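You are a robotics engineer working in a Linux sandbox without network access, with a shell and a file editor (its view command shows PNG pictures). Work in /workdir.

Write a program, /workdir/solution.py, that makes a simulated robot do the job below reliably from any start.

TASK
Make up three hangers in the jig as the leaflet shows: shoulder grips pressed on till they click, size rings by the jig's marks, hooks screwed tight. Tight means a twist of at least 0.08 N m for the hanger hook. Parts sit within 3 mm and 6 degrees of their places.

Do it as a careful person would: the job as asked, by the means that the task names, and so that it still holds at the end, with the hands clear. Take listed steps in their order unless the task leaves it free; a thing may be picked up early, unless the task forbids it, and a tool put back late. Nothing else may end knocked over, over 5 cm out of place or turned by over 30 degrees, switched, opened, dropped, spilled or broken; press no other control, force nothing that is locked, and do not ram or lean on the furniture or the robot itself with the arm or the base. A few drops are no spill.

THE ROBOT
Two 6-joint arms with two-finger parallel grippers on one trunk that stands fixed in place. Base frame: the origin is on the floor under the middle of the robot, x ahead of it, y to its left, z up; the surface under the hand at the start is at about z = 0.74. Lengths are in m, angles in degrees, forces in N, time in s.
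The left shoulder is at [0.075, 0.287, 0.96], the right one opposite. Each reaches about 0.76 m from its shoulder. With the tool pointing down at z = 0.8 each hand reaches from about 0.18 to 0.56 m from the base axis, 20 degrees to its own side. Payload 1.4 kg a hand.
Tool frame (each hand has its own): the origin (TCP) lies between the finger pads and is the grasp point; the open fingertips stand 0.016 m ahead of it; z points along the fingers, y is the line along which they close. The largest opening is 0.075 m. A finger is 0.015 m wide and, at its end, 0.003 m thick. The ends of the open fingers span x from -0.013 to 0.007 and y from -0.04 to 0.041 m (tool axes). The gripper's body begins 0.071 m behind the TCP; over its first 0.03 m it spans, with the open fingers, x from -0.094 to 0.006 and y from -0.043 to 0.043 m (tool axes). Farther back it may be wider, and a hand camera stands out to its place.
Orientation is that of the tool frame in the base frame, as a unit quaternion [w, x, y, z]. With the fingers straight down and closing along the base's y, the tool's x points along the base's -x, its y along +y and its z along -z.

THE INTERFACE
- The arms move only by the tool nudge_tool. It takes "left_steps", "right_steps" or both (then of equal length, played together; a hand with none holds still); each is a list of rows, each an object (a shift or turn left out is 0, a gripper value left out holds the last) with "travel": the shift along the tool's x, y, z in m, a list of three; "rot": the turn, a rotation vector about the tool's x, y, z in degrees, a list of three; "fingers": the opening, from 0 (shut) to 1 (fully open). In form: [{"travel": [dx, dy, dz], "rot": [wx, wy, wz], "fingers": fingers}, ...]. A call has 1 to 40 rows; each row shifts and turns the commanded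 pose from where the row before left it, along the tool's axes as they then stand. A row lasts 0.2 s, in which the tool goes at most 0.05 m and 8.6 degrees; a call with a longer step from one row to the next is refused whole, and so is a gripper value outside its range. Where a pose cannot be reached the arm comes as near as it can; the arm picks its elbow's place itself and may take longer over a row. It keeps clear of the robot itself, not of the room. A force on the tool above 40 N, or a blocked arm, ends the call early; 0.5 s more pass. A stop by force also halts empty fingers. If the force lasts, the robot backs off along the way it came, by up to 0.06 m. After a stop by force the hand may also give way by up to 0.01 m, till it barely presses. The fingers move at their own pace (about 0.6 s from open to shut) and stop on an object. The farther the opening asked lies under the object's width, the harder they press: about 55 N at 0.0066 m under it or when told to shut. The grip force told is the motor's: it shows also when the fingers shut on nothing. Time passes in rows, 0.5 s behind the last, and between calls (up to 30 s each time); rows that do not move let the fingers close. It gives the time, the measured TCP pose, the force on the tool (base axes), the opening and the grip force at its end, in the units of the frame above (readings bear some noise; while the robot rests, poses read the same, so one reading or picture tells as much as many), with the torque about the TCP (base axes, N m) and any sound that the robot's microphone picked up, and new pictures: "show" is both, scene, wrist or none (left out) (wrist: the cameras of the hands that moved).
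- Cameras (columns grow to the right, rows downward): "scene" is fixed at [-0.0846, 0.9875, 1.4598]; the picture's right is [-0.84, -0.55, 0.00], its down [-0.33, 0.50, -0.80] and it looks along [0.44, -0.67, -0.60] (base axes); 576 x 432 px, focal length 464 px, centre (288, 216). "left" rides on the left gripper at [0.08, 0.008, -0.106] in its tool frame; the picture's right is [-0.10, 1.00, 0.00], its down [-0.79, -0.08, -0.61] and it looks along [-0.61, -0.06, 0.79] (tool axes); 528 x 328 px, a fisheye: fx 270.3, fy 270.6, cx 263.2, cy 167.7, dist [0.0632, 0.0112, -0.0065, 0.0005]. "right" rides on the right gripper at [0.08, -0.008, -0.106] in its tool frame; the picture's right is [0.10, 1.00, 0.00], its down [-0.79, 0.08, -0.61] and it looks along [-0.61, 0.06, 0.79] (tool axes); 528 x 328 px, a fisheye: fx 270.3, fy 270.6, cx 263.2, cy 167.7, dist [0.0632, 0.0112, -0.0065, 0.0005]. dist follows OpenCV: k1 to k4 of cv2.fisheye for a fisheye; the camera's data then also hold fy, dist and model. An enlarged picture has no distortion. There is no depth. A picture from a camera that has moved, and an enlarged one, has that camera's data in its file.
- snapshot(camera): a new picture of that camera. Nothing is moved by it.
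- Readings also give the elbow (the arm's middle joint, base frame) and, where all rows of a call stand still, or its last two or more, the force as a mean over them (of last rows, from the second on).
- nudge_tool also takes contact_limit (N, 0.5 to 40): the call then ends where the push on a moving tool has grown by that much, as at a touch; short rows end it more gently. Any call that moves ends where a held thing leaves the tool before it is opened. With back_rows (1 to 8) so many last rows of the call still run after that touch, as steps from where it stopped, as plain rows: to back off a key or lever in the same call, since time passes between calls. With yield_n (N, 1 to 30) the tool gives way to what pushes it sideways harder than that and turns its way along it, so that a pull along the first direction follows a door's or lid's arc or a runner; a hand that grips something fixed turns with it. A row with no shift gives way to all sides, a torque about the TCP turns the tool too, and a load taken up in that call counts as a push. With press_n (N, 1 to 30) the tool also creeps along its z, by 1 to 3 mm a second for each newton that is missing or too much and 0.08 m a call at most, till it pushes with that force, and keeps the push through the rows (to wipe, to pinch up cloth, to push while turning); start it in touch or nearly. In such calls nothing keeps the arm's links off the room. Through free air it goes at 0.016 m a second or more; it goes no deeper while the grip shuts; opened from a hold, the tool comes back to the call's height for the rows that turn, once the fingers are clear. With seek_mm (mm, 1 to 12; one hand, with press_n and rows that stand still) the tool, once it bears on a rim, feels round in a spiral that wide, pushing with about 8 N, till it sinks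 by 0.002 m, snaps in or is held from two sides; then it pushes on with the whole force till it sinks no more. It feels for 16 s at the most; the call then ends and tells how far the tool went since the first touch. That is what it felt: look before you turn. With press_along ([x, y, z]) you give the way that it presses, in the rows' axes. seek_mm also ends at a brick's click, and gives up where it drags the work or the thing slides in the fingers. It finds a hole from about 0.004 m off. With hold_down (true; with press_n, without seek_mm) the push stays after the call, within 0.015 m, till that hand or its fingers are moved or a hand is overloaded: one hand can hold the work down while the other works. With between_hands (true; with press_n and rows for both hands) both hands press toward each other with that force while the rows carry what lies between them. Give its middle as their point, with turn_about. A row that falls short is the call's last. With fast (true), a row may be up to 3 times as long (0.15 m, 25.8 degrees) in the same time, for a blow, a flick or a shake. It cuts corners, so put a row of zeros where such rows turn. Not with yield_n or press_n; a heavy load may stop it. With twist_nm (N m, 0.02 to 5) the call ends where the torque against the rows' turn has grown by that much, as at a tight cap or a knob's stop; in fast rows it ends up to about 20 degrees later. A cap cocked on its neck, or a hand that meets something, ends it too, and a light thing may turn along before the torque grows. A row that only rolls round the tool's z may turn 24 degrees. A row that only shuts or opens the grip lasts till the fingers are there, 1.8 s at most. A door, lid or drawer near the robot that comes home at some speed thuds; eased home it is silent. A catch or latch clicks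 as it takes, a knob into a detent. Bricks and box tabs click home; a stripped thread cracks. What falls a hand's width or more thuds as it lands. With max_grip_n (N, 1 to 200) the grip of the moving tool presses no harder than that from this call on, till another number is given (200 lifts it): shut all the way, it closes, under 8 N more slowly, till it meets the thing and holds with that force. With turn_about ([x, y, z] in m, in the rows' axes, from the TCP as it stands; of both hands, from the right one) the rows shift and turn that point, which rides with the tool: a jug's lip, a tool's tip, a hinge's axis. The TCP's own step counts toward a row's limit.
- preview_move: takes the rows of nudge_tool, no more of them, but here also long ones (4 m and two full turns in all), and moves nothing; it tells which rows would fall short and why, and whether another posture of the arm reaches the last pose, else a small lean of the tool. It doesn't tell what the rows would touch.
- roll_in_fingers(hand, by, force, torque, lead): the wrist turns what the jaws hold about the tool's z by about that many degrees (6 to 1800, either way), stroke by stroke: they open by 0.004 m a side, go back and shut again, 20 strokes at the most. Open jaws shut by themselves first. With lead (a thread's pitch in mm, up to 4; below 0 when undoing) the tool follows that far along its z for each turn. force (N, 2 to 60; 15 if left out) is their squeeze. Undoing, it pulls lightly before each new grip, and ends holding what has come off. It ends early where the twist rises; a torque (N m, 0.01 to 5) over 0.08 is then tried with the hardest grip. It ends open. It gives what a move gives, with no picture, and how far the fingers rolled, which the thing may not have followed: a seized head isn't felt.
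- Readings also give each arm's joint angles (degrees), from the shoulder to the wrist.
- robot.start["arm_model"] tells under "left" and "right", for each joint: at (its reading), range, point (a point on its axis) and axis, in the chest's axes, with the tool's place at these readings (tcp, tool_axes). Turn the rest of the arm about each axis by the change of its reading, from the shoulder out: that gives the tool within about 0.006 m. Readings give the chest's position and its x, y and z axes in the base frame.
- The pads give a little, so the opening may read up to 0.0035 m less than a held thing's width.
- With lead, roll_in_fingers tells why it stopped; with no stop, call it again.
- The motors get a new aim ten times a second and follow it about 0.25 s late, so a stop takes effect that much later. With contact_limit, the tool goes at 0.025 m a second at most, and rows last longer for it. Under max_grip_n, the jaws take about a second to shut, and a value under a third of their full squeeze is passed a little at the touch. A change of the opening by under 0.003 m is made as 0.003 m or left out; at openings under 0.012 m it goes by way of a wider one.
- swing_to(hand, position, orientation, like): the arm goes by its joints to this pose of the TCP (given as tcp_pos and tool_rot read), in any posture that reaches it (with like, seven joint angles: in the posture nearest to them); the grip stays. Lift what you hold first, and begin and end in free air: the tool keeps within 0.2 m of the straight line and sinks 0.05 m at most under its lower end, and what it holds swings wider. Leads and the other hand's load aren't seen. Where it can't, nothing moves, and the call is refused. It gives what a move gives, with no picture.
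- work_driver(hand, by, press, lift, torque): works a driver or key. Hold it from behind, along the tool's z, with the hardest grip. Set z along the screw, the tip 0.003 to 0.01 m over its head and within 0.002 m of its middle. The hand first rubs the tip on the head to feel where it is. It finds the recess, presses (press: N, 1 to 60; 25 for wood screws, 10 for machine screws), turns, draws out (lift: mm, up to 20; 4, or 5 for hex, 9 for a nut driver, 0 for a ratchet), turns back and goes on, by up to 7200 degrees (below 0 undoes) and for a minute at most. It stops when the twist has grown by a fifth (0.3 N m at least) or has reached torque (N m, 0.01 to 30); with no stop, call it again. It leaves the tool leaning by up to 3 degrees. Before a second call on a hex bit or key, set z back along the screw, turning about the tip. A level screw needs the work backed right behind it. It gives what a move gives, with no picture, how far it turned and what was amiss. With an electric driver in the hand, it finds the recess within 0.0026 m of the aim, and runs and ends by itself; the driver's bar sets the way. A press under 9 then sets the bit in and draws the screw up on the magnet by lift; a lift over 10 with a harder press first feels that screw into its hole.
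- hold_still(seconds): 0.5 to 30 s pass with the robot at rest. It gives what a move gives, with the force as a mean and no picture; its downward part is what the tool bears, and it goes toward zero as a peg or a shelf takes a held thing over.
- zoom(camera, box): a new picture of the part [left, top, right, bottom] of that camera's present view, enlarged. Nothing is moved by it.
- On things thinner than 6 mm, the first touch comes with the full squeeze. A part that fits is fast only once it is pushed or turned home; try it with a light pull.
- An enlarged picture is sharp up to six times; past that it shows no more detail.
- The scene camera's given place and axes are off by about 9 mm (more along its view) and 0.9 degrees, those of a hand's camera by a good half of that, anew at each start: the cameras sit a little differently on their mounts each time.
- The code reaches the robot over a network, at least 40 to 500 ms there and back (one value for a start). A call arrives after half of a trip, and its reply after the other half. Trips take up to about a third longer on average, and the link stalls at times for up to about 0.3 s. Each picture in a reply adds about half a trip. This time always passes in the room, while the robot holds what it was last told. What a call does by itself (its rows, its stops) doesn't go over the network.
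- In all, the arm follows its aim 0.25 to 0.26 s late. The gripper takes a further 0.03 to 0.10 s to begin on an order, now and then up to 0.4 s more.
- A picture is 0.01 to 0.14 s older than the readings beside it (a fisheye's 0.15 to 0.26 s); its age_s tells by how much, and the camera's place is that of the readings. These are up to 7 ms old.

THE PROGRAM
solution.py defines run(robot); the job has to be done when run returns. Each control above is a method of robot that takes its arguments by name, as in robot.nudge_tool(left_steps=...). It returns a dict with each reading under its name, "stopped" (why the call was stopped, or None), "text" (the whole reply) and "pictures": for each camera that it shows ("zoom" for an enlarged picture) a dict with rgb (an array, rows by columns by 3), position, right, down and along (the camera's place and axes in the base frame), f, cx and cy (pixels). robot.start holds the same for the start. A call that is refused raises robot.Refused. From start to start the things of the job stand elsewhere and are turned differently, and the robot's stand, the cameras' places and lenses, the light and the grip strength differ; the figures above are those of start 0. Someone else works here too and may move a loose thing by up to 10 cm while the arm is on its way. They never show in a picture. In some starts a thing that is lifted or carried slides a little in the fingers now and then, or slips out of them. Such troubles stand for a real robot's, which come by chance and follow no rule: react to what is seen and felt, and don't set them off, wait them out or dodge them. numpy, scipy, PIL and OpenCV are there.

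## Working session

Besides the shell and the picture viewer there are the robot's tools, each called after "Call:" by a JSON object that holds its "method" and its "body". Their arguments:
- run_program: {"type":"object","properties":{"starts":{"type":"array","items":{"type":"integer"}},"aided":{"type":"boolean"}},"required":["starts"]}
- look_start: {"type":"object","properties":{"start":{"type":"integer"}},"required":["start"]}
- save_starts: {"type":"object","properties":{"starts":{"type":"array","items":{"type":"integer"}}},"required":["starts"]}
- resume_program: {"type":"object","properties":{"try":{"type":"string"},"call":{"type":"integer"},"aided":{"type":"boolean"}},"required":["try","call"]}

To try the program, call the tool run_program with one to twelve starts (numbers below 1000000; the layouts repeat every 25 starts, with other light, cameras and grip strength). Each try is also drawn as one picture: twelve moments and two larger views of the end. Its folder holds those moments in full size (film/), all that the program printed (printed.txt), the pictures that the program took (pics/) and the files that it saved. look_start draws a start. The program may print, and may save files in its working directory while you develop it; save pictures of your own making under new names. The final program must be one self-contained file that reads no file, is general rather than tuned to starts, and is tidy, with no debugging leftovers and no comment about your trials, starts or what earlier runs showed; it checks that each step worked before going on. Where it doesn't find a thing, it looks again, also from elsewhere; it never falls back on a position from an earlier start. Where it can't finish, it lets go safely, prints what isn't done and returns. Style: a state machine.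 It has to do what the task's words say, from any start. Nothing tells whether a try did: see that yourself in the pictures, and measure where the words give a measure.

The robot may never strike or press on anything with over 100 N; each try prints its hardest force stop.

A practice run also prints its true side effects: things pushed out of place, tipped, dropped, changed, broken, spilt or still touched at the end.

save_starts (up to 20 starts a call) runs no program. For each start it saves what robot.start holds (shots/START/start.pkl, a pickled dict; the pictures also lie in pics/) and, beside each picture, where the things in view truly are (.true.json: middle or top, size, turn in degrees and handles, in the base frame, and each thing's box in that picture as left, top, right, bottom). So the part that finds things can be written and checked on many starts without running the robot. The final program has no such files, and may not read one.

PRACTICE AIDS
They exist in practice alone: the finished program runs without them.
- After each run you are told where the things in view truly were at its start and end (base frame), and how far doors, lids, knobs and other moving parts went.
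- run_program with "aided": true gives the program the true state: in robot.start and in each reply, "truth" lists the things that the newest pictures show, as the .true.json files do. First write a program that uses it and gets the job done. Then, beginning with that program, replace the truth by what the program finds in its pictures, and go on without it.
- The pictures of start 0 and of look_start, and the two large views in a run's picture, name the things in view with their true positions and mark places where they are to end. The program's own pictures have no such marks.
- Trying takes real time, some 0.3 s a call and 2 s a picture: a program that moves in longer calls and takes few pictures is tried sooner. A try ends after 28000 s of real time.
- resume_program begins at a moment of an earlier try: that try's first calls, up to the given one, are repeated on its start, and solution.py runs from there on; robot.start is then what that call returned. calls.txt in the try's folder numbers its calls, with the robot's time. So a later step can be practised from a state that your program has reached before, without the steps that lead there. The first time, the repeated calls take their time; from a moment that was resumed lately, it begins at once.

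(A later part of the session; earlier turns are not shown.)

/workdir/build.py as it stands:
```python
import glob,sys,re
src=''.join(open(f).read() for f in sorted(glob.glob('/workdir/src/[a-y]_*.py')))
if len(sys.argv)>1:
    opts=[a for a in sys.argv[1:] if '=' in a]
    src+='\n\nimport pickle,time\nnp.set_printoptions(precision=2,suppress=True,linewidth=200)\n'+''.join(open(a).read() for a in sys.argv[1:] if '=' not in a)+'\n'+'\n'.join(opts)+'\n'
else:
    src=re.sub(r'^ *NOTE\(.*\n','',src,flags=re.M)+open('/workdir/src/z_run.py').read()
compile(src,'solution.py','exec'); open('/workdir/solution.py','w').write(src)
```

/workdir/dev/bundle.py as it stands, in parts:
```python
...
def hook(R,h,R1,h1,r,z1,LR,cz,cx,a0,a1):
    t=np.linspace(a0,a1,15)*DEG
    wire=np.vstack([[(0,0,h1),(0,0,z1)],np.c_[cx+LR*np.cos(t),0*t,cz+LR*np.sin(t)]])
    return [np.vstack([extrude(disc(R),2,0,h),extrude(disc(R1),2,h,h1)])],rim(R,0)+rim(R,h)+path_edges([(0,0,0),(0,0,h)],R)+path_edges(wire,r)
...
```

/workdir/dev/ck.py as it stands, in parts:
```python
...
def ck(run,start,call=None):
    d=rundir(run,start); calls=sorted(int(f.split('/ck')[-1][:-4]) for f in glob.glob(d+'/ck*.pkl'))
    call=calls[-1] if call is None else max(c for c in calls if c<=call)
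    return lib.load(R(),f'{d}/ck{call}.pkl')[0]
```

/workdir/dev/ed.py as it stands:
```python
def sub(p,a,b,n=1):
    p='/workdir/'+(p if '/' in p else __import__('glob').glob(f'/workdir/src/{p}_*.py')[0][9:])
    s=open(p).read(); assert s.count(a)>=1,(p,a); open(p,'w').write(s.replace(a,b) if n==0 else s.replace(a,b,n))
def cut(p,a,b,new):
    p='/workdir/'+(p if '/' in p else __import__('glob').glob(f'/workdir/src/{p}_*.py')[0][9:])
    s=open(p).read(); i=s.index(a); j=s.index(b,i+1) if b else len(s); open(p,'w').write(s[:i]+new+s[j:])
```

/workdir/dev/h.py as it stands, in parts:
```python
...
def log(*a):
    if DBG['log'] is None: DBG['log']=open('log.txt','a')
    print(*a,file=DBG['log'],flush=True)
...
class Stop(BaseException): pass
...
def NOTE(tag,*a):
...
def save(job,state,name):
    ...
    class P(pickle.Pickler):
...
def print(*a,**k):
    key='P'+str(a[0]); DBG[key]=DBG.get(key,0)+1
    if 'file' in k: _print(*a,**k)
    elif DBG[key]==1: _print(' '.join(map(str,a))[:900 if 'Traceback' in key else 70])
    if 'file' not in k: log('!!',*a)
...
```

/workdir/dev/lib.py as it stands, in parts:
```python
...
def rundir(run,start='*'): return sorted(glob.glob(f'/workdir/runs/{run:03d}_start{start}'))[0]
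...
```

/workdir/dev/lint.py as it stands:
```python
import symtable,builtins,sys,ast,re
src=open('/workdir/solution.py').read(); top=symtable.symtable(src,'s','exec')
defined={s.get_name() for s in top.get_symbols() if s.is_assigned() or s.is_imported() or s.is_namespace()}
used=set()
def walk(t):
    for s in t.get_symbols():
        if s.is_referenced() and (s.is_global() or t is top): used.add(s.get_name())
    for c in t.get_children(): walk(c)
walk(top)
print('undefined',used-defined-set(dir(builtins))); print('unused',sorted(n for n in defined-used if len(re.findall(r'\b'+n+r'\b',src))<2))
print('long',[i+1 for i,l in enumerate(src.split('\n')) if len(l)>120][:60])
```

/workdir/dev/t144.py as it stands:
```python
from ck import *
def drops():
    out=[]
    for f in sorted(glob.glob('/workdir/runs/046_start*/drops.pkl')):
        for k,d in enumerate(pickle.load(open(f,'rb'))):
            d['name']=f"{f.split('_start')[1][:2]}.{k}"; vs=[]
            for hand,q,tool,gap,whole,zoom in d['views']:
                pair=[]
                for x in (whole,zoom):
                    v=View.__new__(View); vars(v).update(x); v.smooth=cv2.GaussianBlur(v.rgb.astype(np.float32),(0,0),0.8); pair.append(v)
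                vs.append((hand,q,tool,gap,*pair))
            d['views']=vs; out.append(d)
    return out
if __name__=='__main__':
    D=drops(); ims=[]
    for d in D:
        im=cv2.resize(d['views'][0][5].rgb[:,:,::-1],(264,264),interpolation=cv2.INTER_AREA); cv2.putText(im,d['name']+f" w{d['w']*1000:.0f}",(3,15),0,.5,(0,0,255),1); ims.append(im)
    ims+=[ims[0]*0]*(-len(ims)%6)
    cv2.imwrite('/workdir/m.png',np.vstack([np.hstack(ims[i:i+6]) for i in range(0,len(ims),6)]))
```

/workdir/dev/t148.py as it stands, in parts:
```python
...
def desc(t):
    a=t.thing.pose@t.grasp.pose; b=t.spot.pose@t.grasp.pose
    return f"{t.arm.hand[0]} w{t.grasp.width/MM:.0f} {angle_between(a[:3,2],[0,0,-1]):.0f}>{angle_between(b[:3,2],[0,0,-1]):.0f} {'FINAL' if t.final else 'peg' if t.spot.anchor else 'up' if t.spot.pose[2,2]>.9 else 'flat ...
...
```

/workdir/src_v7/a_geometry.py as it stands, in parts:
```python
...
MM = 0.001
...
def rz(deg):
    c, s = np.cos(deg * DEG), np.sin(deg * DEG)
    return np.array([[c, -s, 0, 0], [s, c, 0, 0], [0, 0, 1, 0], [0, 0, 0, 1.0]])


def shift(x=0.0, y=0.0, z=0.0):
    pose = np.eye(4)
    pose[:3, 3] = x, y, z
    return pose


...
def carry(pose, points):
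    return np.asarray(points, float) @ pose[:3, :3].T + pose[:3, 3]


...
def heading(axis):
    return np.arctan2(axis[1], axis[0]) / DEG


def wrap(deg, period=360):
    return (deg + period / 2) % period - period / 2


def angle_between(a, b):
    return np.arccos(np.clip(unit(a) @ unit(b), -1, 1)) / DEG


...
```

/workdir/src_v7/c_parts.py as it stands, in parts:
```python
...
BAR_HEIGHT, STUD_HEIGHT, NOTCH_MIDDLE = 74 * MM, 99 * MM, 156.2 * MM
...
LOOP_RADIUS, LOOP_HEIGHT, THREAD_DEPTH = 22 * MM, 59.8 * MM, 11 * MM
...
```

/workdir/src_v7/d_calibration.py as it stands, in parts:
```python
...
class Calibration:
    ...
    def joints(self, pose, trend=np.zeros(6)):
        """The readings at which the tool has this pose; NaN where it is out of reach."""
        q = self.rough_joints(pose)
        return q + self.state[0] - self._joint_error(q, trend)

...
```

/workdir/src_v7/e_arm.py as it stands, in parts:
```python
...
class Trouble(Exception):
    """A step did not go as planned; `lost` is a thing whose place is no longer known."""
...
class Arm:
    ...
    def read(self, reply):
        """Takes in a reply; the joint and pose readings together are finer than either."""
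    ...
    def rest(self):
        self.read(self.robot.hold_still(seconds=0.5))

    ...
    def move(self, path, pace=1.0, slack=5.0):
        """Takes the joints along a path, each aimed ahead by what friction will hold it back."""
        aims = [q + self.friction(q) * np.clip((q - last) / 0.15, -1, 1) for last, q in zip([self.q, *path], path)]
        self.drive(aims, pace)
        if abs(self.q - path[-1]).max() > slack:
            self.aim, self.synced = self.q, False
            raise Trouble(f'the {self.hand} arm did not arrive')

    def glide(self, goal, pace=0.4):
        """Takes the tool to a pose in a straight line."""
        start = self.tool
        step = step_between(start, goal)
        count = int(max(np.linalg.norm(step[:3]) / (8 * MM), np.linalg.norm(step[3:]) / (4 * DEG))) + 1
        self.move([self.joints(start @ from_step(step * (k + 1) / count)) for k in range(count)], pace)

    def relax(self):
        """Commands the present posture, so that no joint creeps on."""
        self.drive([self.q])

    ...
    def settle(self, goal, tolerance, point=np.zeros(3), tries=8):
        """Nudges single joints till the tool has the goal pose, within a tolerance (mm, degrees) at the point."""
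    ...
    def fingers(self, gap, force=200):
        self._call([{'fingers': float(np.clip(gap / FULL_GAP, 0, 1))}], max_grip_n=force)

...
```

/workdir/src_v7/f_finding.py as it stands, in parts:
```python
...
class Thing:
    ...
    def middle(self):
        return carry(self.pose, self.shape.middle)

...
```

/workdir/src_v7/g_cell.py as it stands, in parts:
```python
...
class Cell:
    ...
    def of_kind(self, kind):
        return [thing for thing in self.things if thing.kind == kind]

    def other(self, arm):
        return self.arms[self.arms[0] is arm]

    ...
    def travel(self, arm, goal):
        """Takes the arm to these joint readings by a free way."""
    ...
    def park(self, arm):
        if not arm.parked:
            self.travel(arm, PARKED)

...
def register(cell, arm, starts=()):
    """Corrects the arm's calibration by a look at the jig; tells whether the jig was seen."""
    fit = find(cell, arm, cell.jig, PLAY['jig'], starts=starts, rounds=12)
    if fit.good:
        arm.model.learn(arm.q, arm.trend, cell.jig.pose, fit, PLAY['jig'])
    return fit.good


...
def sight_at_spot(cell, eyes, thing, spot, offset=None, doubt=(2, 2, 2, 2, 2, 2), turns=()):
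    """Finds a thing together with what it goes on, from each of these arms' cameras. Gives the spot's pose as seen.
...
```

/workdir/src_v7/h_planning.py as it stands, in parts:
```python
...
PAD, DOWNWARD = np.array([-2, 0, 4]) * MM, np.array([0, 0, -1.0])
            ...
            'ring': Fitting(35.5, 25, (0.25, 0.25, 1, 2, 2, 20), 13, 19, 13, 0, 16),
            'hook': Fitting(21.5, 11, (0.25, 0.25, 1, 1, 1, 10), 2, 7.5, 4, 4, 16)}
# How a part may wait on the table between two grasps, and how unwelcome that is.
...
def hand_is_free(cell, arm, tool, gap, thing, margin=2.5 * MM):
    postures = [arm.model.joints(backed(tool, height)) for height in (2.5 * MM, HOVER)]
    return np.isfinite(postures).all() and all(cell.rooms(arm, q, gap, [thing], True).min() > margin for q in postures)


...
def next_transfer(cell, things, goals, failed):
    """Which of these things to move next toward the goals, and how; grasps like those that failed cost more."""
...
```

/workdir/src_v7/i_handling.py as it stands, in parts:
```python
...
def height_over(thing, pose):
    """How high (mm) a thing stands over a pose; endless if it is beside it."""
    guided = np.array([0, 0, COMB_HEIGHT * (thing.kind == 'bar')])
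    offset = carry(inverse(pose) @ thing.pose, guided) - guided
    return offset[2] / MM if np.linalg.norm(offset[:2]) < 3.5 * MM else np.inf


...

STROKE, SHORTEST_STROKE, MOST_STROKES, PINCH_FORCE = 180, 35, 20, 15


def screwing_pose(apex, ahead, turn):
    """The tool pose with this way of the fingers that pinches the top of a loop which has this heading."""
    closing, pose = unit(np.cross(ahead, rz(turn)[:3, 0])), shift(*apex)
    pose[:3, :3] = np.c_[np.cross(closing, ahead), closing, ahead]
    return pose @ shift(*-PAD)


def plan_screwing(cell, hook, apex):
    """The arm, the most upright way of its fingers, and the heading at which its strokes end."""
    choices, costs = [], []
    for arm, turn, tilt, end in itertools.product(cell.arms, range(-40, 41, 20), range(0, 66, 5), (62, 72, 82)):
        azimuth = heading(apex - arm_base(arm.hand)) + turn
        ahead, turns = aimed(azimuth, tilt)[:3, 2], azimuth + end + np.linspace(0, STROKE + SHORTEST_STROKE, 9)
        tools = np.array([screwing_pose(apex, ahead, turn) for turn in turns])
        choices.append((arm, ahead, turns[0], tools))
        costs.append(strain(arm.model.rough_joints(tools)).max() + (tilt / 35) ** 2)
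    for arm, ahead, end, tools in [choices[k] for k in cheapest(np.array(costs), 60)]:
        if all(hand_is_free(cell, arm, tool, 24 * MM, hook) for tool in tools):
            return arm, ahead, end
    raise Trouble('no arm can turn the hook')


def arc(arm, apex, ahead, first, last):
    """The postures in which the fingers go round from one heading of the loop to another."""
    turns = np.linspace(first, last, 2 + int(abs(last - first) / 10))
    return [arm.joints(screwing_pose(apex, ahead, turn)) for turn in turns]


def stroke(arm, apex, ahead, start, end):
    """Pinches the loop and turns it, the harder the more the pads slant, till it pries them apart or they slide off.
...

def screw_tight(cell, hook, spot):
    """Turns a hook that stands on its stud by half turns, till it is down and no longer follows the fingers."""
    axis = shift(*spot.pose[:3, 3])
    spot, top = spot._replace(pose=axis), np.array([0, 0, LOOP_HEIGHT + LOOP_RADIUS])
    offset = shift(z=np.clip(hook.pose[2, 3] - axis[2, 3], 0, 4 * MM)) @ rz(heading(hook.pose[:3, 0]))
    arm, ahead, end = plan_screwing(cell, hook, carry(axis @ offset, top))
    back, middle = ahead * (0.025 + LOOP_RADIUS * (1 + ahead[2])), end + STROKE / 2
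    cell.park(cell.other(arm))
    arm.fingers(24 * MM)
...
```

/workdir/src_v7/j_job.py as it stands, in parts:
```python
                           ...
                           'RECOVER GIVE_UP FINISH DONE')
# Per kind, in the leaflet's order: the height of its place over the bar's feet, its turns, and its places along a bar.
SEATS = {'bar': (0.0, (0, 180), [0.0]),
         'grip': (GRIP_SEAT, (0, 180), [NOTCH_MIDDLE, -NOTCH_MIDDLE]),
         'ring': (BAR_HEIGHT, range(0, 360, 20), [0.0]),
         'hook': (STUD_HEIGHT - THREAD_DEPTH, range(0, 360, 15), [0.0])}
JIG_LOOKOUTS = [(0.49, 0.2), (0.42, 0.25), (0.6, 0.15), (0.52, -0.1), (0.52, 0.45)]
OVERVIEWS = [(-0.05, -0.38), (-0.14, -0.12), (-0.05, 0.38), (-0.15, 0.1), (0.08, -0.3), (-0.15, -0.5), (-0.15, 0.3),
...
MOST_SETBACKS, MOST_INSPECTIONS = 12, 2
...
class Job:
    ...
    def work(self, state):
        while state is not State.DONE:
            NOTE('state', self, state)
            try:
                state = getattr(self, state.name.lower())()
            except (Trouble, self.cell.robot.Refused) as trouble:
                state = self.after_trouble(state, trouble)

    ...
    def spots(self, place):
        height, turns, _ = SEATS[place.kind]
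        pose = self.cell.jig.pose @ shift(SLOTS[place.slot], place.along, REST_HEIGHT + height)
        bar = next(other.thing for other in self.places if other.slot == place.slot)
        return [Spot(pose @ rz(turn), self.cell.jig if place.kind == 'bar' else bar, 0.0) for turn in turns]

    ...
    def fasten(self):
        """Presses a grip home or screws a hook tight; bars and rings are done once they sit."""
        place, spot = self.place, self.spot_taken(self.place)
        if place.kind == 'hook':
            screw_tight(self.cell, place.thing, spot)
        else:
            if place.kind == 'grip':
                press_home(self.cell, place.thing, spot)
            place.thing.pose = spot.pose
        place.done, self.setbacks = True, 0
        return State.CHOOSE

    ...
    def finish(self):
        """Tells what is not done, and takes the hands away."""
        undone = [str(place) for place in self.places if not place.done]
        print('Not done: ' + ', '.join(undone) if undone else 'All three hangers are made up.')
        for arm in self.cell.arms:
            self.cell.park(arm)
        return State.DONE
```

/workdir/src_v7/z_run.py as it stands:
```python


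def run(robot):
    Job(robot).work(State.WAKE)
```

```bash
cd /workdir; ls runs | head -8; ls runs/00[1-3]*/pics | head -60; ls pics | head
```

```text
002_start0
003_start0
004_start0
005_start0
005_start1
006_start0
007_start0
008_start0
runs/002_start0/pics:
000_left.json
000_left.png
000_right.json
000_right.png
000_scene.json
000_scene.png
001_zoom.json
001_zoom.png
002_zoom.json
002_zoom.png
003_zoom.json
003_zoom.png
004_zoom.json
004_zoom.png
005_zoom.json
005_zoom.png
006_zoom.json
006_zoom.png
007_zoom.json
007_zoom.png
008_zoom.json
008_zoom.png
009_zoom.json
009_zoom.png
010_zoom.json
010_zoom.png
011_zoom.json
011_zoom.png

runs/003_start0/pics:
000_left.json
000_left.png
000_right.json
000_right.png
000_scene.json
000_scene.png
002_left.json
002_left.png
003_zoom.json
003_zoom.png
005_left.json
005_left.png
006_zoom.json
006_zoom.png
009_left.json
009_left.png
010_zoom.json
010_zoom.png
012_left.json
012_left.png
013_zoom.json
013_zoom.png
016_left.json
016_left.png
017_zoom.json
017_zoom.png
019_left.json
019_left.png
020_zoom.json
```

```bash
cd /workdir; python3 - <<'EOF'
from PIL import Image
ims=[Image.open(f'runs/002_start0/pics/{n:03d}_zoom.png') for n in range(1,12)]
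W=300; m=Image.new('RGB',(W*6,int(W*.8)*2))
for k,i in enumerate(ims):
    i=i.copy(); i.thumbnail((W,int(W*.8))); m.paste(i,((k%6)*W,(k//6)*int(W*.8)))
m.save('m.png')
EOF
```

```text
(no output)
```

View /workdir/m.png

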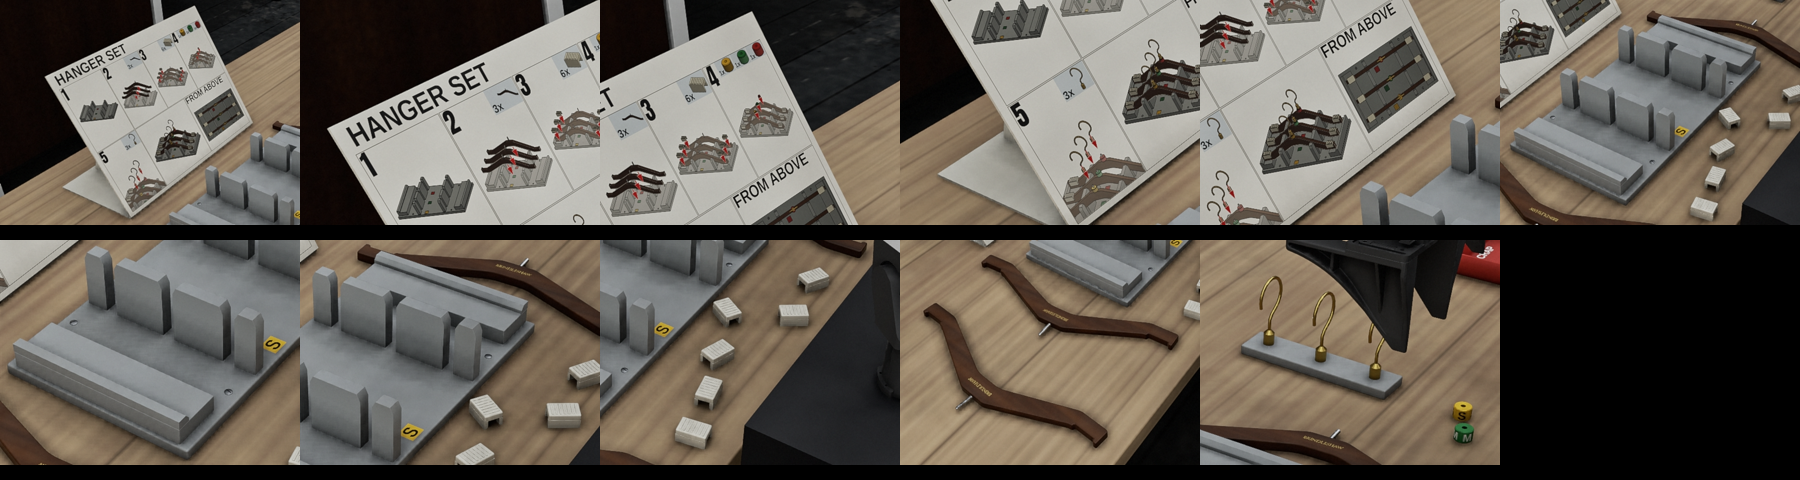

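```bash
cd /workdir; python3 - <<'EOF'
from PIL import Image
a=Image.open('runs/002_start0/pics/004_zoom.png'); b=Image.open('runs/002_start0/pics/005_zoom.png'); print(a.size,b.size)
a=a.crop((a.width*.35,a.height*.05,a.width,a.height)); b=b.crop((0,b.height*.15,b.width*.85,b.height*.85))
a=a.resize((int(a.width*1.7),int(a.height*1.7)),Image.LANCZOS); b=b.resize((int(b.width*2.2),int(b.height*2.2)),Image.LANCZOS)
m=Image.new('RGB',(a.width+b.width,max(a.height,b.height))); m.paste(a,(0,0)); m.paste(b,(a.width,0)); m.save('m.png'); print(m.size)
EOF
```

```text
(576, 432) (576, 432)
(1713, 697)
```

View /workdir/m.png

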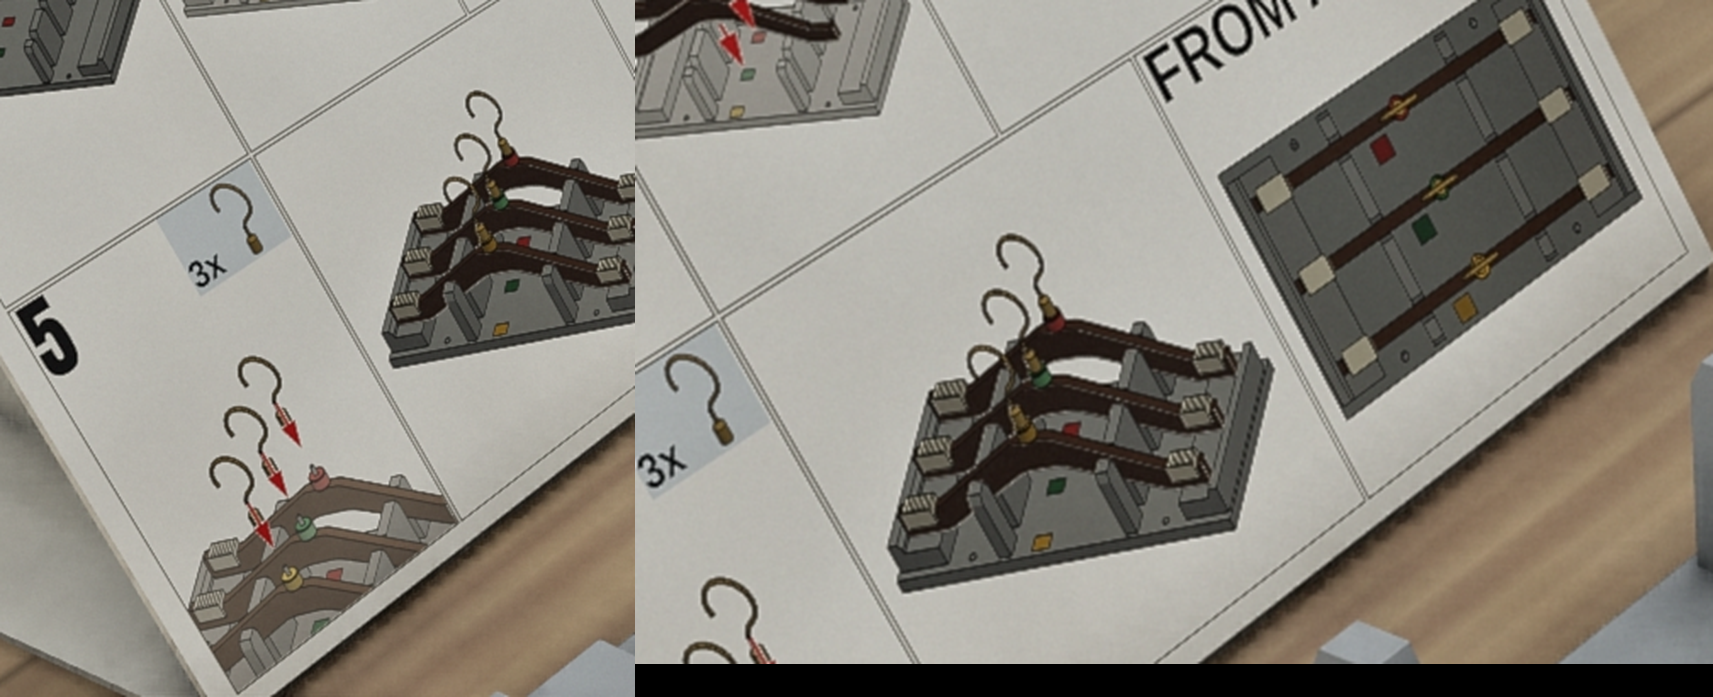

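```bash
cd /workdir; for s in 89 79; do awk '/^FASTEN.*ring of the near/{f=1} f' runs/048_start$s/log.txt | grep -E ' bar ' | tail -4 | cut -c1-60; done; python3 - <<'EOF'
import re
from PIL import Image
ims=[]
for s in (89,79,91):
    L=open(f'/workdir/runs/048_start{s}/log.txt').read()
    L=L[L.index('\nINSPECT'):]
    ns=[int(re.match(r'  o(\d+)',l).group(1)) for l in L.split('\n') if re.match(r'  o\d+ c\d+ . jig',l)]
    ims+=[Image.open(f'/workdir/runs/048_start{s}/o{ns[0]:03d}.jpg')]
m=Image.new('RGB',(528*3,528))
for k,i in enumerate(ims): m.paste(i,(528*k,0))
m.save('/workdir/m.png')
EOF
```

```text
  o652 c1681 l bar 0.89/154/0.88/1 | 0.3 0.6 -0.1 -0.0 -0.4 
  o654 c1682 l bar 0.89/123/0.81/2 | -0.6 -0.1 0.1 0.0 1.5 0
  o656 c1683 l bar 0.95/141/0.98/1 | 0.6 -0.1 -0.2 -0.0 -0.6
  o658 c1684 l bar 0.86/223/0.87/1 | 0.4 0.4 -0.1 0.0 -0.5 -
  o671 c1709 l bar 0.90/155/0.98/1 | 0.7 -0.1 0.0 0.0 -0.5 0
  o673 c1710 l bar 0.86/139/0.84/1 | 0.8 -0.4 0.0 0.0 -0.5 0
  o675 c1711 l bar 0.96/142/0.98/2 | 1.1 0.3 -0.1 0.0 -0.7 0
  o677 c1712 l bar 0.85/217/0.98/1 | 0.7 -0.4 -0.0 0.0 -0.6 
```

View /workdir/m.png

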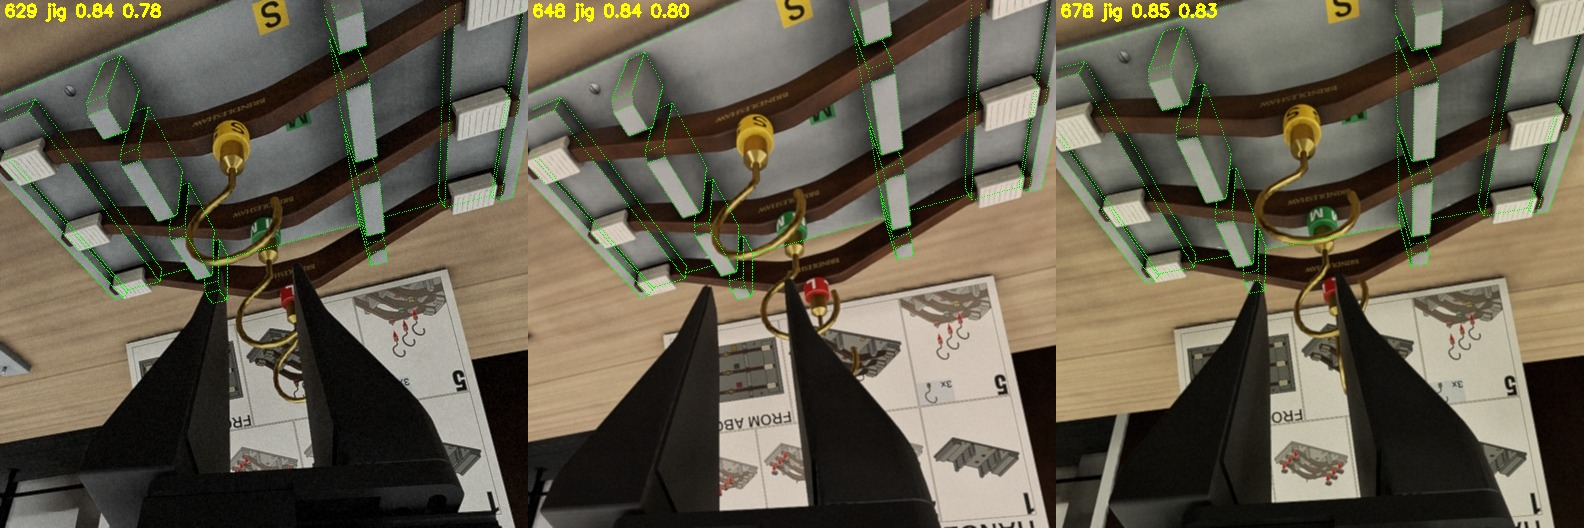

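```bash
cd /workdir/dev; cat ck.py; grep -n "def desc" -A6 t148.py; cat > t153.py <<'EOF'
from t148 import *
import sys
def cases():
    for run in (45,48):
        for d in sorted(glob.glob(f'/workdir/runs/{run:03d}_start*')):
            s=int(d.split('start')[1])
            if s in (101,109): continue
            yield run,s
def plan(a):
    run,s=a
    L=[l for l in open(rundir(run,s)+'/log.txt') if re.match(r'PICK.*hook of the far',l)]
    job=ck(run,s,int(L[0].split()[2])); cell=job.cell; line=f'{s%25:2d} jig{cell.jig.middle[:2].round(2)}'; t0=time.process_time()
    for k in range(3):
        place=job.place; goals=[sp for sp in job.spots(place) if abs(wrap(heading(cell.jig.pose[:3,:3].T@sp.pose[:3,0])-90))<1]
        line+=' |'
        for _ in range(4):
            loose=[h for h in cell.of_kind('hook') if all(x.thing is not h for x in job.places)]
            try: t=next_transfer(cell,loose,goals,[])
            except Trouble: line+=' NO ROUTE'; t=next_transfer(cell,loose,job.spots(place),[]); t.thing.pose=goals[0].pose; break
            line+=' ['+desc(t)+(' peg' if t.spot.anchor and not t.final else '')+']'; t.thing.pose=t.spot.pose
            if t.final: break
        place.thing,place.done=t.thing,True
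    return line+f' {time.process_time()-t0:.0f}s'
if __name__=='__main__':
    with Pool(2) as P: print('\n'.join(sorted(P.map(plan,list(cases()),1))))
EOF
time python3 t153.py; grep -n "def strain" -A14 ../src/*.py
```

```text
from lib import *
import lib,os,time,pickle
exec(open('/workdir/dev/h.py').read().split('class Counting')[0],lib.__dict__); lib.NOTE=lambda *a:None
class R: n=0
def ck(run,start,call=None):
    d=rundir(run,start); calls=sorted(int(f.split('/ck')[-1][:-4]) for f in glob.glob(d+'/ck*.pkl'))
    call=calls[-1] if call is None else max(c for c in calls if c<=call)
    return lib.load(R(),f'{d}/ck{call}.pkl')[0]
5:def desc(t):
6-    a=t.thing.pose@t.grasp.pose; b=t.spot.pose@t.grasp.pose
7-    return f"{t.arm.hand[0]} w{t.grasp.width/MM:.0f} {angle_between(a[:3,2],[0,0,-1]):.0f}>{angle_between(b[:3,2],[0,0,-1]):.0f} {'FINAL' if t.final else 'peg' if t.spot.anchor else 'up' if t.spot.pose[2,2]>.9 else 'flat'}"
8-def one(i):
9-    d=D[i]; s=int(d['name'][:2]); k=int(d['name'][3]); cell=ck(46,s).cell; found=[]
10-    base=[Thing(k_,p) for k_,p in d['things'][1:]]
11-    for hand,q,tool,gap,whole,zoom in d['views']:
 0 jig[0.43 0.21] | [r w48 61>61 FINAL] | [r w48 48>48 FINAL] | [r w48 41>41 FINAL] 1s
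 1 jig[0.59 0.08] | [r w48 61>61 FINAL] | [r w48 48>48 FINAL] | [r w48 36>36 FINAL] 1s
 2 jig[0.45 0.34] | [l w48 60>60 FINAL] | [r w48 48>48 up] [l w48 28>28 FINAL] | [r w48 61>61 up] [l w48 20>20 FINAL] 3s
 3 jig[0.41 0.23] | [r w48 61>61 FINAL] | [r w48 48>48 FINAL] | [r w48 54>54 FINAL] 1s
 4 jig[0.4  0.23] | [r w48 61>61 FINAL] | [r w48 48>48 FINAL] | [r w48 41>41 FINAL] 1s
 5 jig[0.53 0.22] | [r w48 22>22 up] [l w48 40>40 FINAL] | [r w48 61>61 FINAL] | [r w48 48>48 FINAL] 2s
 6 jig[0.47 0.23] | [r w48 22>22 up] [l w48 30>30 FINAL] | [r w48 54>54 FINAL] | [r w48 48>48 FINAL] 3s
 7 jig[0.43 0.37] | [l w48 20>20 FINAL] | [l w48 40>40 FINAL] | [l w48 50>50 FINAL] 0s
 8 jig[0.42 0.32] | [l w48 50>50 FINAL] | [l w48 70>70 FINAL] | [r w48 61>61 FINAL] 2s
 9 jig[0.59 0.17] | [r w48 22>22 up] [l w48 50>50 FINAL] | [r w48 61>61 FINAL] | [r w48 48>48 FINAL] 2s
10 jig[0.46 0.22] | [r w48 20>20 up] [l w48 30>30 FINAL] | [r w48 54>54 FINAL] | [r w48 53>53 FINAL] 2s
11 jig[0.47 0.23] | [r w48 75>75 FINAL] | [r w48 61>61 FINAL] | [r w48 62>62 FINAL] 3s
12 jig[0.46 0.37] | [l w48 30>30 FINAL] | [l w48 30>30 FINAL] | [l w48 50>50 FINAL] 1s
13 jig[0.53 0.23] | [l w48 60>60 FINAL] | [r w48 67>67 FINAL] | [r w48 54>54 FINAL] 2s
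14 jig[0.41 0.21] | [r w48 61>61 FINAL] | [r w48 48>48 FINAL] | [r w48 48>48 FINAL] 1s
15 jig[0.45 0.28] | [l w48 50>50 FINAL] | [l w48 70>70 FINAL] | [r w48 54>54 FINAL] 2s
16 jig[0.41 0.28] | [l w48 60>60 FINAL] | [r w48 61>61 FINAL] | [r w48 48>48 FINAL] 1s
17 jig[0.41 0.23] | [r w48 61>61 FINAL] | [r w48 48>48 FINAL] | [r w48 41>41 FINAL] 1s
18 jig[0.44 0.22] | [r w48 61>61 FINAL] | [r w48 48>48 FINAL] | [r w48 44>44 FINAL] 1s
19 jig[0.47 0.27] | [l w48 60>60 FINAL] | [l w48 70>70 FINAL] | [r w48 54>54 FINAL] 1s
20 jig[0.48 0.21] | [r w48 10>10 up] [l w48 30>30 FINAL] | [r w48 54>54 FINAL] | [r w48 48>48 FINAL] 3s
21 jig[0.48 0.33] | [l w48 40>40 FINAL] | [l w48 50>50 FINAL] | [l w48 60>60 FINAL] 1s
../src/a_geometry.py:166:def strain(q):
../src/a_geometry.py-167-    """How awkward a posture is: 0 is easy, infinite is out of reach or at a joint's end."""
../src/a_geometry.py-168-    room = np.minimum(q - JOINT_LOW, JOINT_HIGH - q)
../src/a_geometry.py-169-    room[..., 4] = 0.6 * room[..., 4]
../src/a_geometry.py-170-    cost = (np.clip(1 - room / 40, 0, 1) ** 2).sum(-1) + (np.maximum(54 - q[..., 2], 0) / 13) ** 2
../src/a_geometry.py-171-    return np.where((room.min(-1) > 5) & (q[..., 2] > 32), cost, np.inf)
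../src/a_geometry.py-172-
../src/a_geometry.py-173-
../src/a_geometry.py-174-def jacobian(q, hand, point=None):
../src/a_geometry.py-175-    """Velocity (m) of a point that rides with the tool, and turn (rad), per degree of each joint."""
../src/a_geometry.py-176-    links, s = link_poses(q, hand), SIDE[hand]
../src/a_geometry.py-177-    point = links[5][:3, 3] if point is None else point
../src/a_geometry.py-178-    links[5] = links[5] @ shift(-HAND_OFF)
../src/a_geometry.py-179-    axes = np.array([sign * link[:3, k] for link, k, sign in zip(links, (2, 1, 1, 1, 0, 2), (-s, 1, 1, 1, -s, -s))])
../src/a_geometry.py-180-    arms = point - np.array([link[:3, 3] for link in links])
real	0m18.608s
user	0m33.546s
sys	0m1.031s
```

```bash
cd /workdir/dev; cat > e154.py <<'EOF'
from ed import *
p='/workdir/src/i_handling.py'; s=open(p).read()
s=s[:s.index('def screw_tight(')]+'''class HookWork:
    """A hand that works on a hook on its stud, and between two goes waits where its camera sees the hook."""

    def __init__(self, cell, hook, spot):
        self.cell, self.hook, self.spot = cell, hook, spot._replace(pose=shift(*spot.pose[:3, 3]))
        self.offset = shift(z=np.clip(hook.pose[2, 3] - spot.pose[2, 3], 0, 4 * MM)) @ rz(heading(hook.pose[:3, 0]))
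        self.apex = carry(self.spot.pose @ self.offset, LOOP_TOP)
        self.arm, self.ahead, self.end = plan_screwing(cell, hook, self.apex)
        self.back, self.middle = self.ahead * (0.025 + LOOP_RADIUS * (1 + self.ahead[2])), self.end + STROKE / 2
        cell.park(cell.other(self.arm))
        self.arm.fingers(LOOP_GAP)
        cell.travel(self.arm, self.arm.joints(screwing_pose(self.apex - self.back, self.ahead, self.middle)))

    def look(self, swept=0.0):
        """Finds the hook after a turn of up to so much. Gives its spot as seen, its height (mm) and how it turned."""
        register(self.cell, self.arm)
        home = sight_at_spot(self.cell, [self.arm], self.hook, self.spot, self.offset @ rz(-swept),
                             (0.7, 0.7, 1.5, 1, 1, 20), np.arange(20, min(swept + 10, 90), 20))
        NOTE('depth', self.hook, home)
        height, turn = height_over(self.hook, home), heading(self.hook.pose[:3, 0])
        if height > 8:
            raise Trouble('the hook is off its stud')
        followed = wrap(heading(self.offset[:3, 0]) - turn - swept / 2) + swept / 2
        self.offset = shift(z=np.clip(height, 0, 4) * MM) @ rz(turn)
        return home, height, followed

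    def reach(self, apex):
        """Brings the open fingers about the top of the loop. Gives the heading that they have there."""
        start = self.end + SHORTEST_STROKE + (heading(self.offset[:3, 0]) - self.end - SHORTEST_STROKE) % STROKE
        self.apex, tool = apex, screwing_pose(apex, self.ahead, start)
        self.arm.move(arc(self.arm, apex - self.back, self.ahead, self.middle, start))
        self.arm.glide(tool)
        self.arm.settle(tool, np.array([1, 1, 1.5, 2, 2, 2]), PAD, 5)
        return start

    def withdraw(self, turn):
        """Opens the fingers, which have this heading, and takes them back to where they wait."""
        self.arm.relax()
        self.arm.fingers(LOOP_GAP)
        self.arm.glide(screwing_pose(self.apex - self.back, self.ahead, turn))
        self.arm.move(arc(self.arm, self.apex - self.back, self.ahead, turn, self.middle))
        self.arm.relax()

    def screw_tight(self):
        """Turns the hook by half turns, till it is down and no longer follows the fingers."""
        self.look()
        for _ in range(MOST_STROKES):
            start = self.reach(carry(self.spot.pose @ self.offset, LOOP_TOP) - [0, 0, MM])
            swept, pried = stroke(self.arm, self.apex, self.ahead, start, self.end)
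            self.withdraw(start - swept)
            _, height, followed = self.look(swept)
            if height < 2.2 and swept and (pried or followed < min(12, swept - 25)):
                return
        raise Trouble('the hook does not get tight')

    def straighten(self):
        """Stands the hanger upright, which the twist may leave leaning in its slot, between nearly shut fingers."""
        upright, lean = carry(self.spot.pose, LOOP_TOP), np.zeros(3)
        for _ in range(3):
            start = self.reach(upright - 0.4 * lean)
            self.arm.fingers(CENTRING_GAP)
            self.arm.rest()
            NOTE('centred', round(self.arm.gap / MM, 1))
            self.withdraw(start)
            lean = (carry(self.look()[0], LOOP_TOP) - upright) * [1, 1, 0]
            NOTE('lean', (lean / MM).round(1))
            if np.linalg.norm(lean) < 3.5 * MM:
                break
'''
open(p,'w').write(s)
sub('i',"STROKE, SHORTEST_STROKE, MOST_STROKES, PINCH_FORCE = 180, 35, 20, 15\n","STROKE, SHORTEST_STROKE, MOST_STROKES, PINCH_FORCE = 180, 35, 20, 15\nLOOP_TOP, LOOP_GAP, CENTRING_GAP = np.array([0, 0, LOOP_HEIGHT + LOOP_RADIUS]), 24 * MM, 4.5 * MM\n")
sub('i',"hand_is_free(cell, arm, tool, 24 * MM, hook)","hand_is_free(cell, arm, tool, LOOP_GAP, hook)")
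sub('j',"            screw_tight(self.cell, place.thing, spot)\n","            work = HookWork(self.cell, place.thing, spot)\n            work.screw_tight()\n            work.straighten()\n")
sub('h',"(0.25, 0.25, 1, 1, 1, 10), 2, 7.5","(0.25, 0.25, 1, 1, 1, 1.5), 2, 7.5")
sub('j',"""         'hook': (STUD_HEIGHT - THREAD_DEPTH, range(0, 360, 15), [0.0])}
""","""         'hook': (STUD_HEIGHT - THREAD_DEPTH, [90], [0.0])}
""")
sub('j',"its turns, and its places along a bar.\n","its turns, and its places along a bar.\n# A hook gets tight after whole turns, so it is set on the way that the leaflet shows it: along the bar, open to the left.\n")
EOF
python3 e154.py; cd ..; python3 build.py && python3 dev/lint.py; sed -n 1,18p src/j_job.py
```

```text
undefined set()
unused ['run']
long [2147]


# ---------------------------------------------------------------- the job

State = enum.Enum('State', 'WAKE LOCATE SURVEY READ_MARKS CHOOSE PICK DELIVER FASTEN INSPECT '
                           'RECOVER GIVE_UP FINISH DONE')
# Per kind, in the leaflet's order: the height of its place over the bar's feet, its turns, and its places along a bar.
# A hook gets tight after whole turns, so it is set on the way that the leaflet shows it: along the bar, open to the left.
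SEATS = {'bar': (0.0, (0, 180), [0.0]),
         'grip': (GRIP_SEAT, (0, 180), [NOTCH_MIDDLE, -NOTCH_MIDDLE]),
         'ring': (BAR_HEIGHT, range(0, 360, 20), [0.0]),
         'hook': (STUD_HEIGHT - THREAD_DEPTH, [90], [0.0])}
JIG_LOOKOUTS = [(0.49, 0.2), (0.42, 0.25), (0.6, 0.15), (0.52, -0.1), (0.52, 0.45)]
OVERVIEWS = [(-0.05, -0.38), (-0.14, -0.12), (-0.05, 0.38), (-0.15, 0.1), (0.08, -0.3), (-0.15, -0.5), (-0.15, 0.3),
             (0.08, 0.5), (0.08, -0.52), (0.08, 0.28), (-0.15, 0.55), (0.1, 0.0)]
MOST_SETBACKS, MOST_INSPECTIONS = 12, 2
```

```bash
cd /workdir/dev; cat > e155.py <<'EOF'
from ed import *
sub('j',"# A hook gets tight after whole turns, so it is set on the way that the leaflet shows it: along the bar, open to the left.\n","# A hook gets tight after whole turns, so it is set on as the leaflet shows it: along the bar, open to the left.\n")
sub('i','''        cell.park(cell.other(self.arm))
        self.arm.fingers(LOOP_GAP)
        cell.travel(self.arm, self.arm.joints(screwing_pose(self.apex - self.back, self.ahead, self.middle)))

''','''
    def come(self):
        self.cell.park(self.cell.other(self.arm))
        self.arm.fingers(LOOP_GAP)
        self.cell.travel(self.arm, self.arm.joints(screwing_pose(self.apex - self.back, self.ahead, self.middle)))
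        self.look()

''')
sub('i','''no longer follows the fingers."""
        self.look()
''','''no longer follows the fingers."""
''')
sub('j','''            work.screw_tight()
''','''            work.come()
            work.screw_tight()
''')
sub('j','''        height, turns, _ = SEATS[place.kind]
        pose =''','''        """The poses that a part may have in a place; a hook that cannot be brought to its own may have any turn."""
        height, turns, _ = SEATS[place.kind]
        if place.kind == 'hook' and self.setbacks > MOST_SETBACKS - 5:
            turns = turns[0] + np.arange(0, 360, 15)
        pose =''')
sub('j','''        undone = [str(place) for place in self.places if not place.done]
''','''        undone = [str(place) for place in self.places if not place.done]
        undone += [f'the turn of {place}' for place in self.places if place.done and place.kind == 'hook' and
                   angle_between(place.thing.pose[:3, 0], self.spots(place)[0].pose[:3, 0]) > 7]
''')
EOF
python3 e155.py; cd ..; python3 build.py && python3 dev/lint.py; python3 build.py dev/h.py
```

```text
undefined set()
unused ['run']
long []
```

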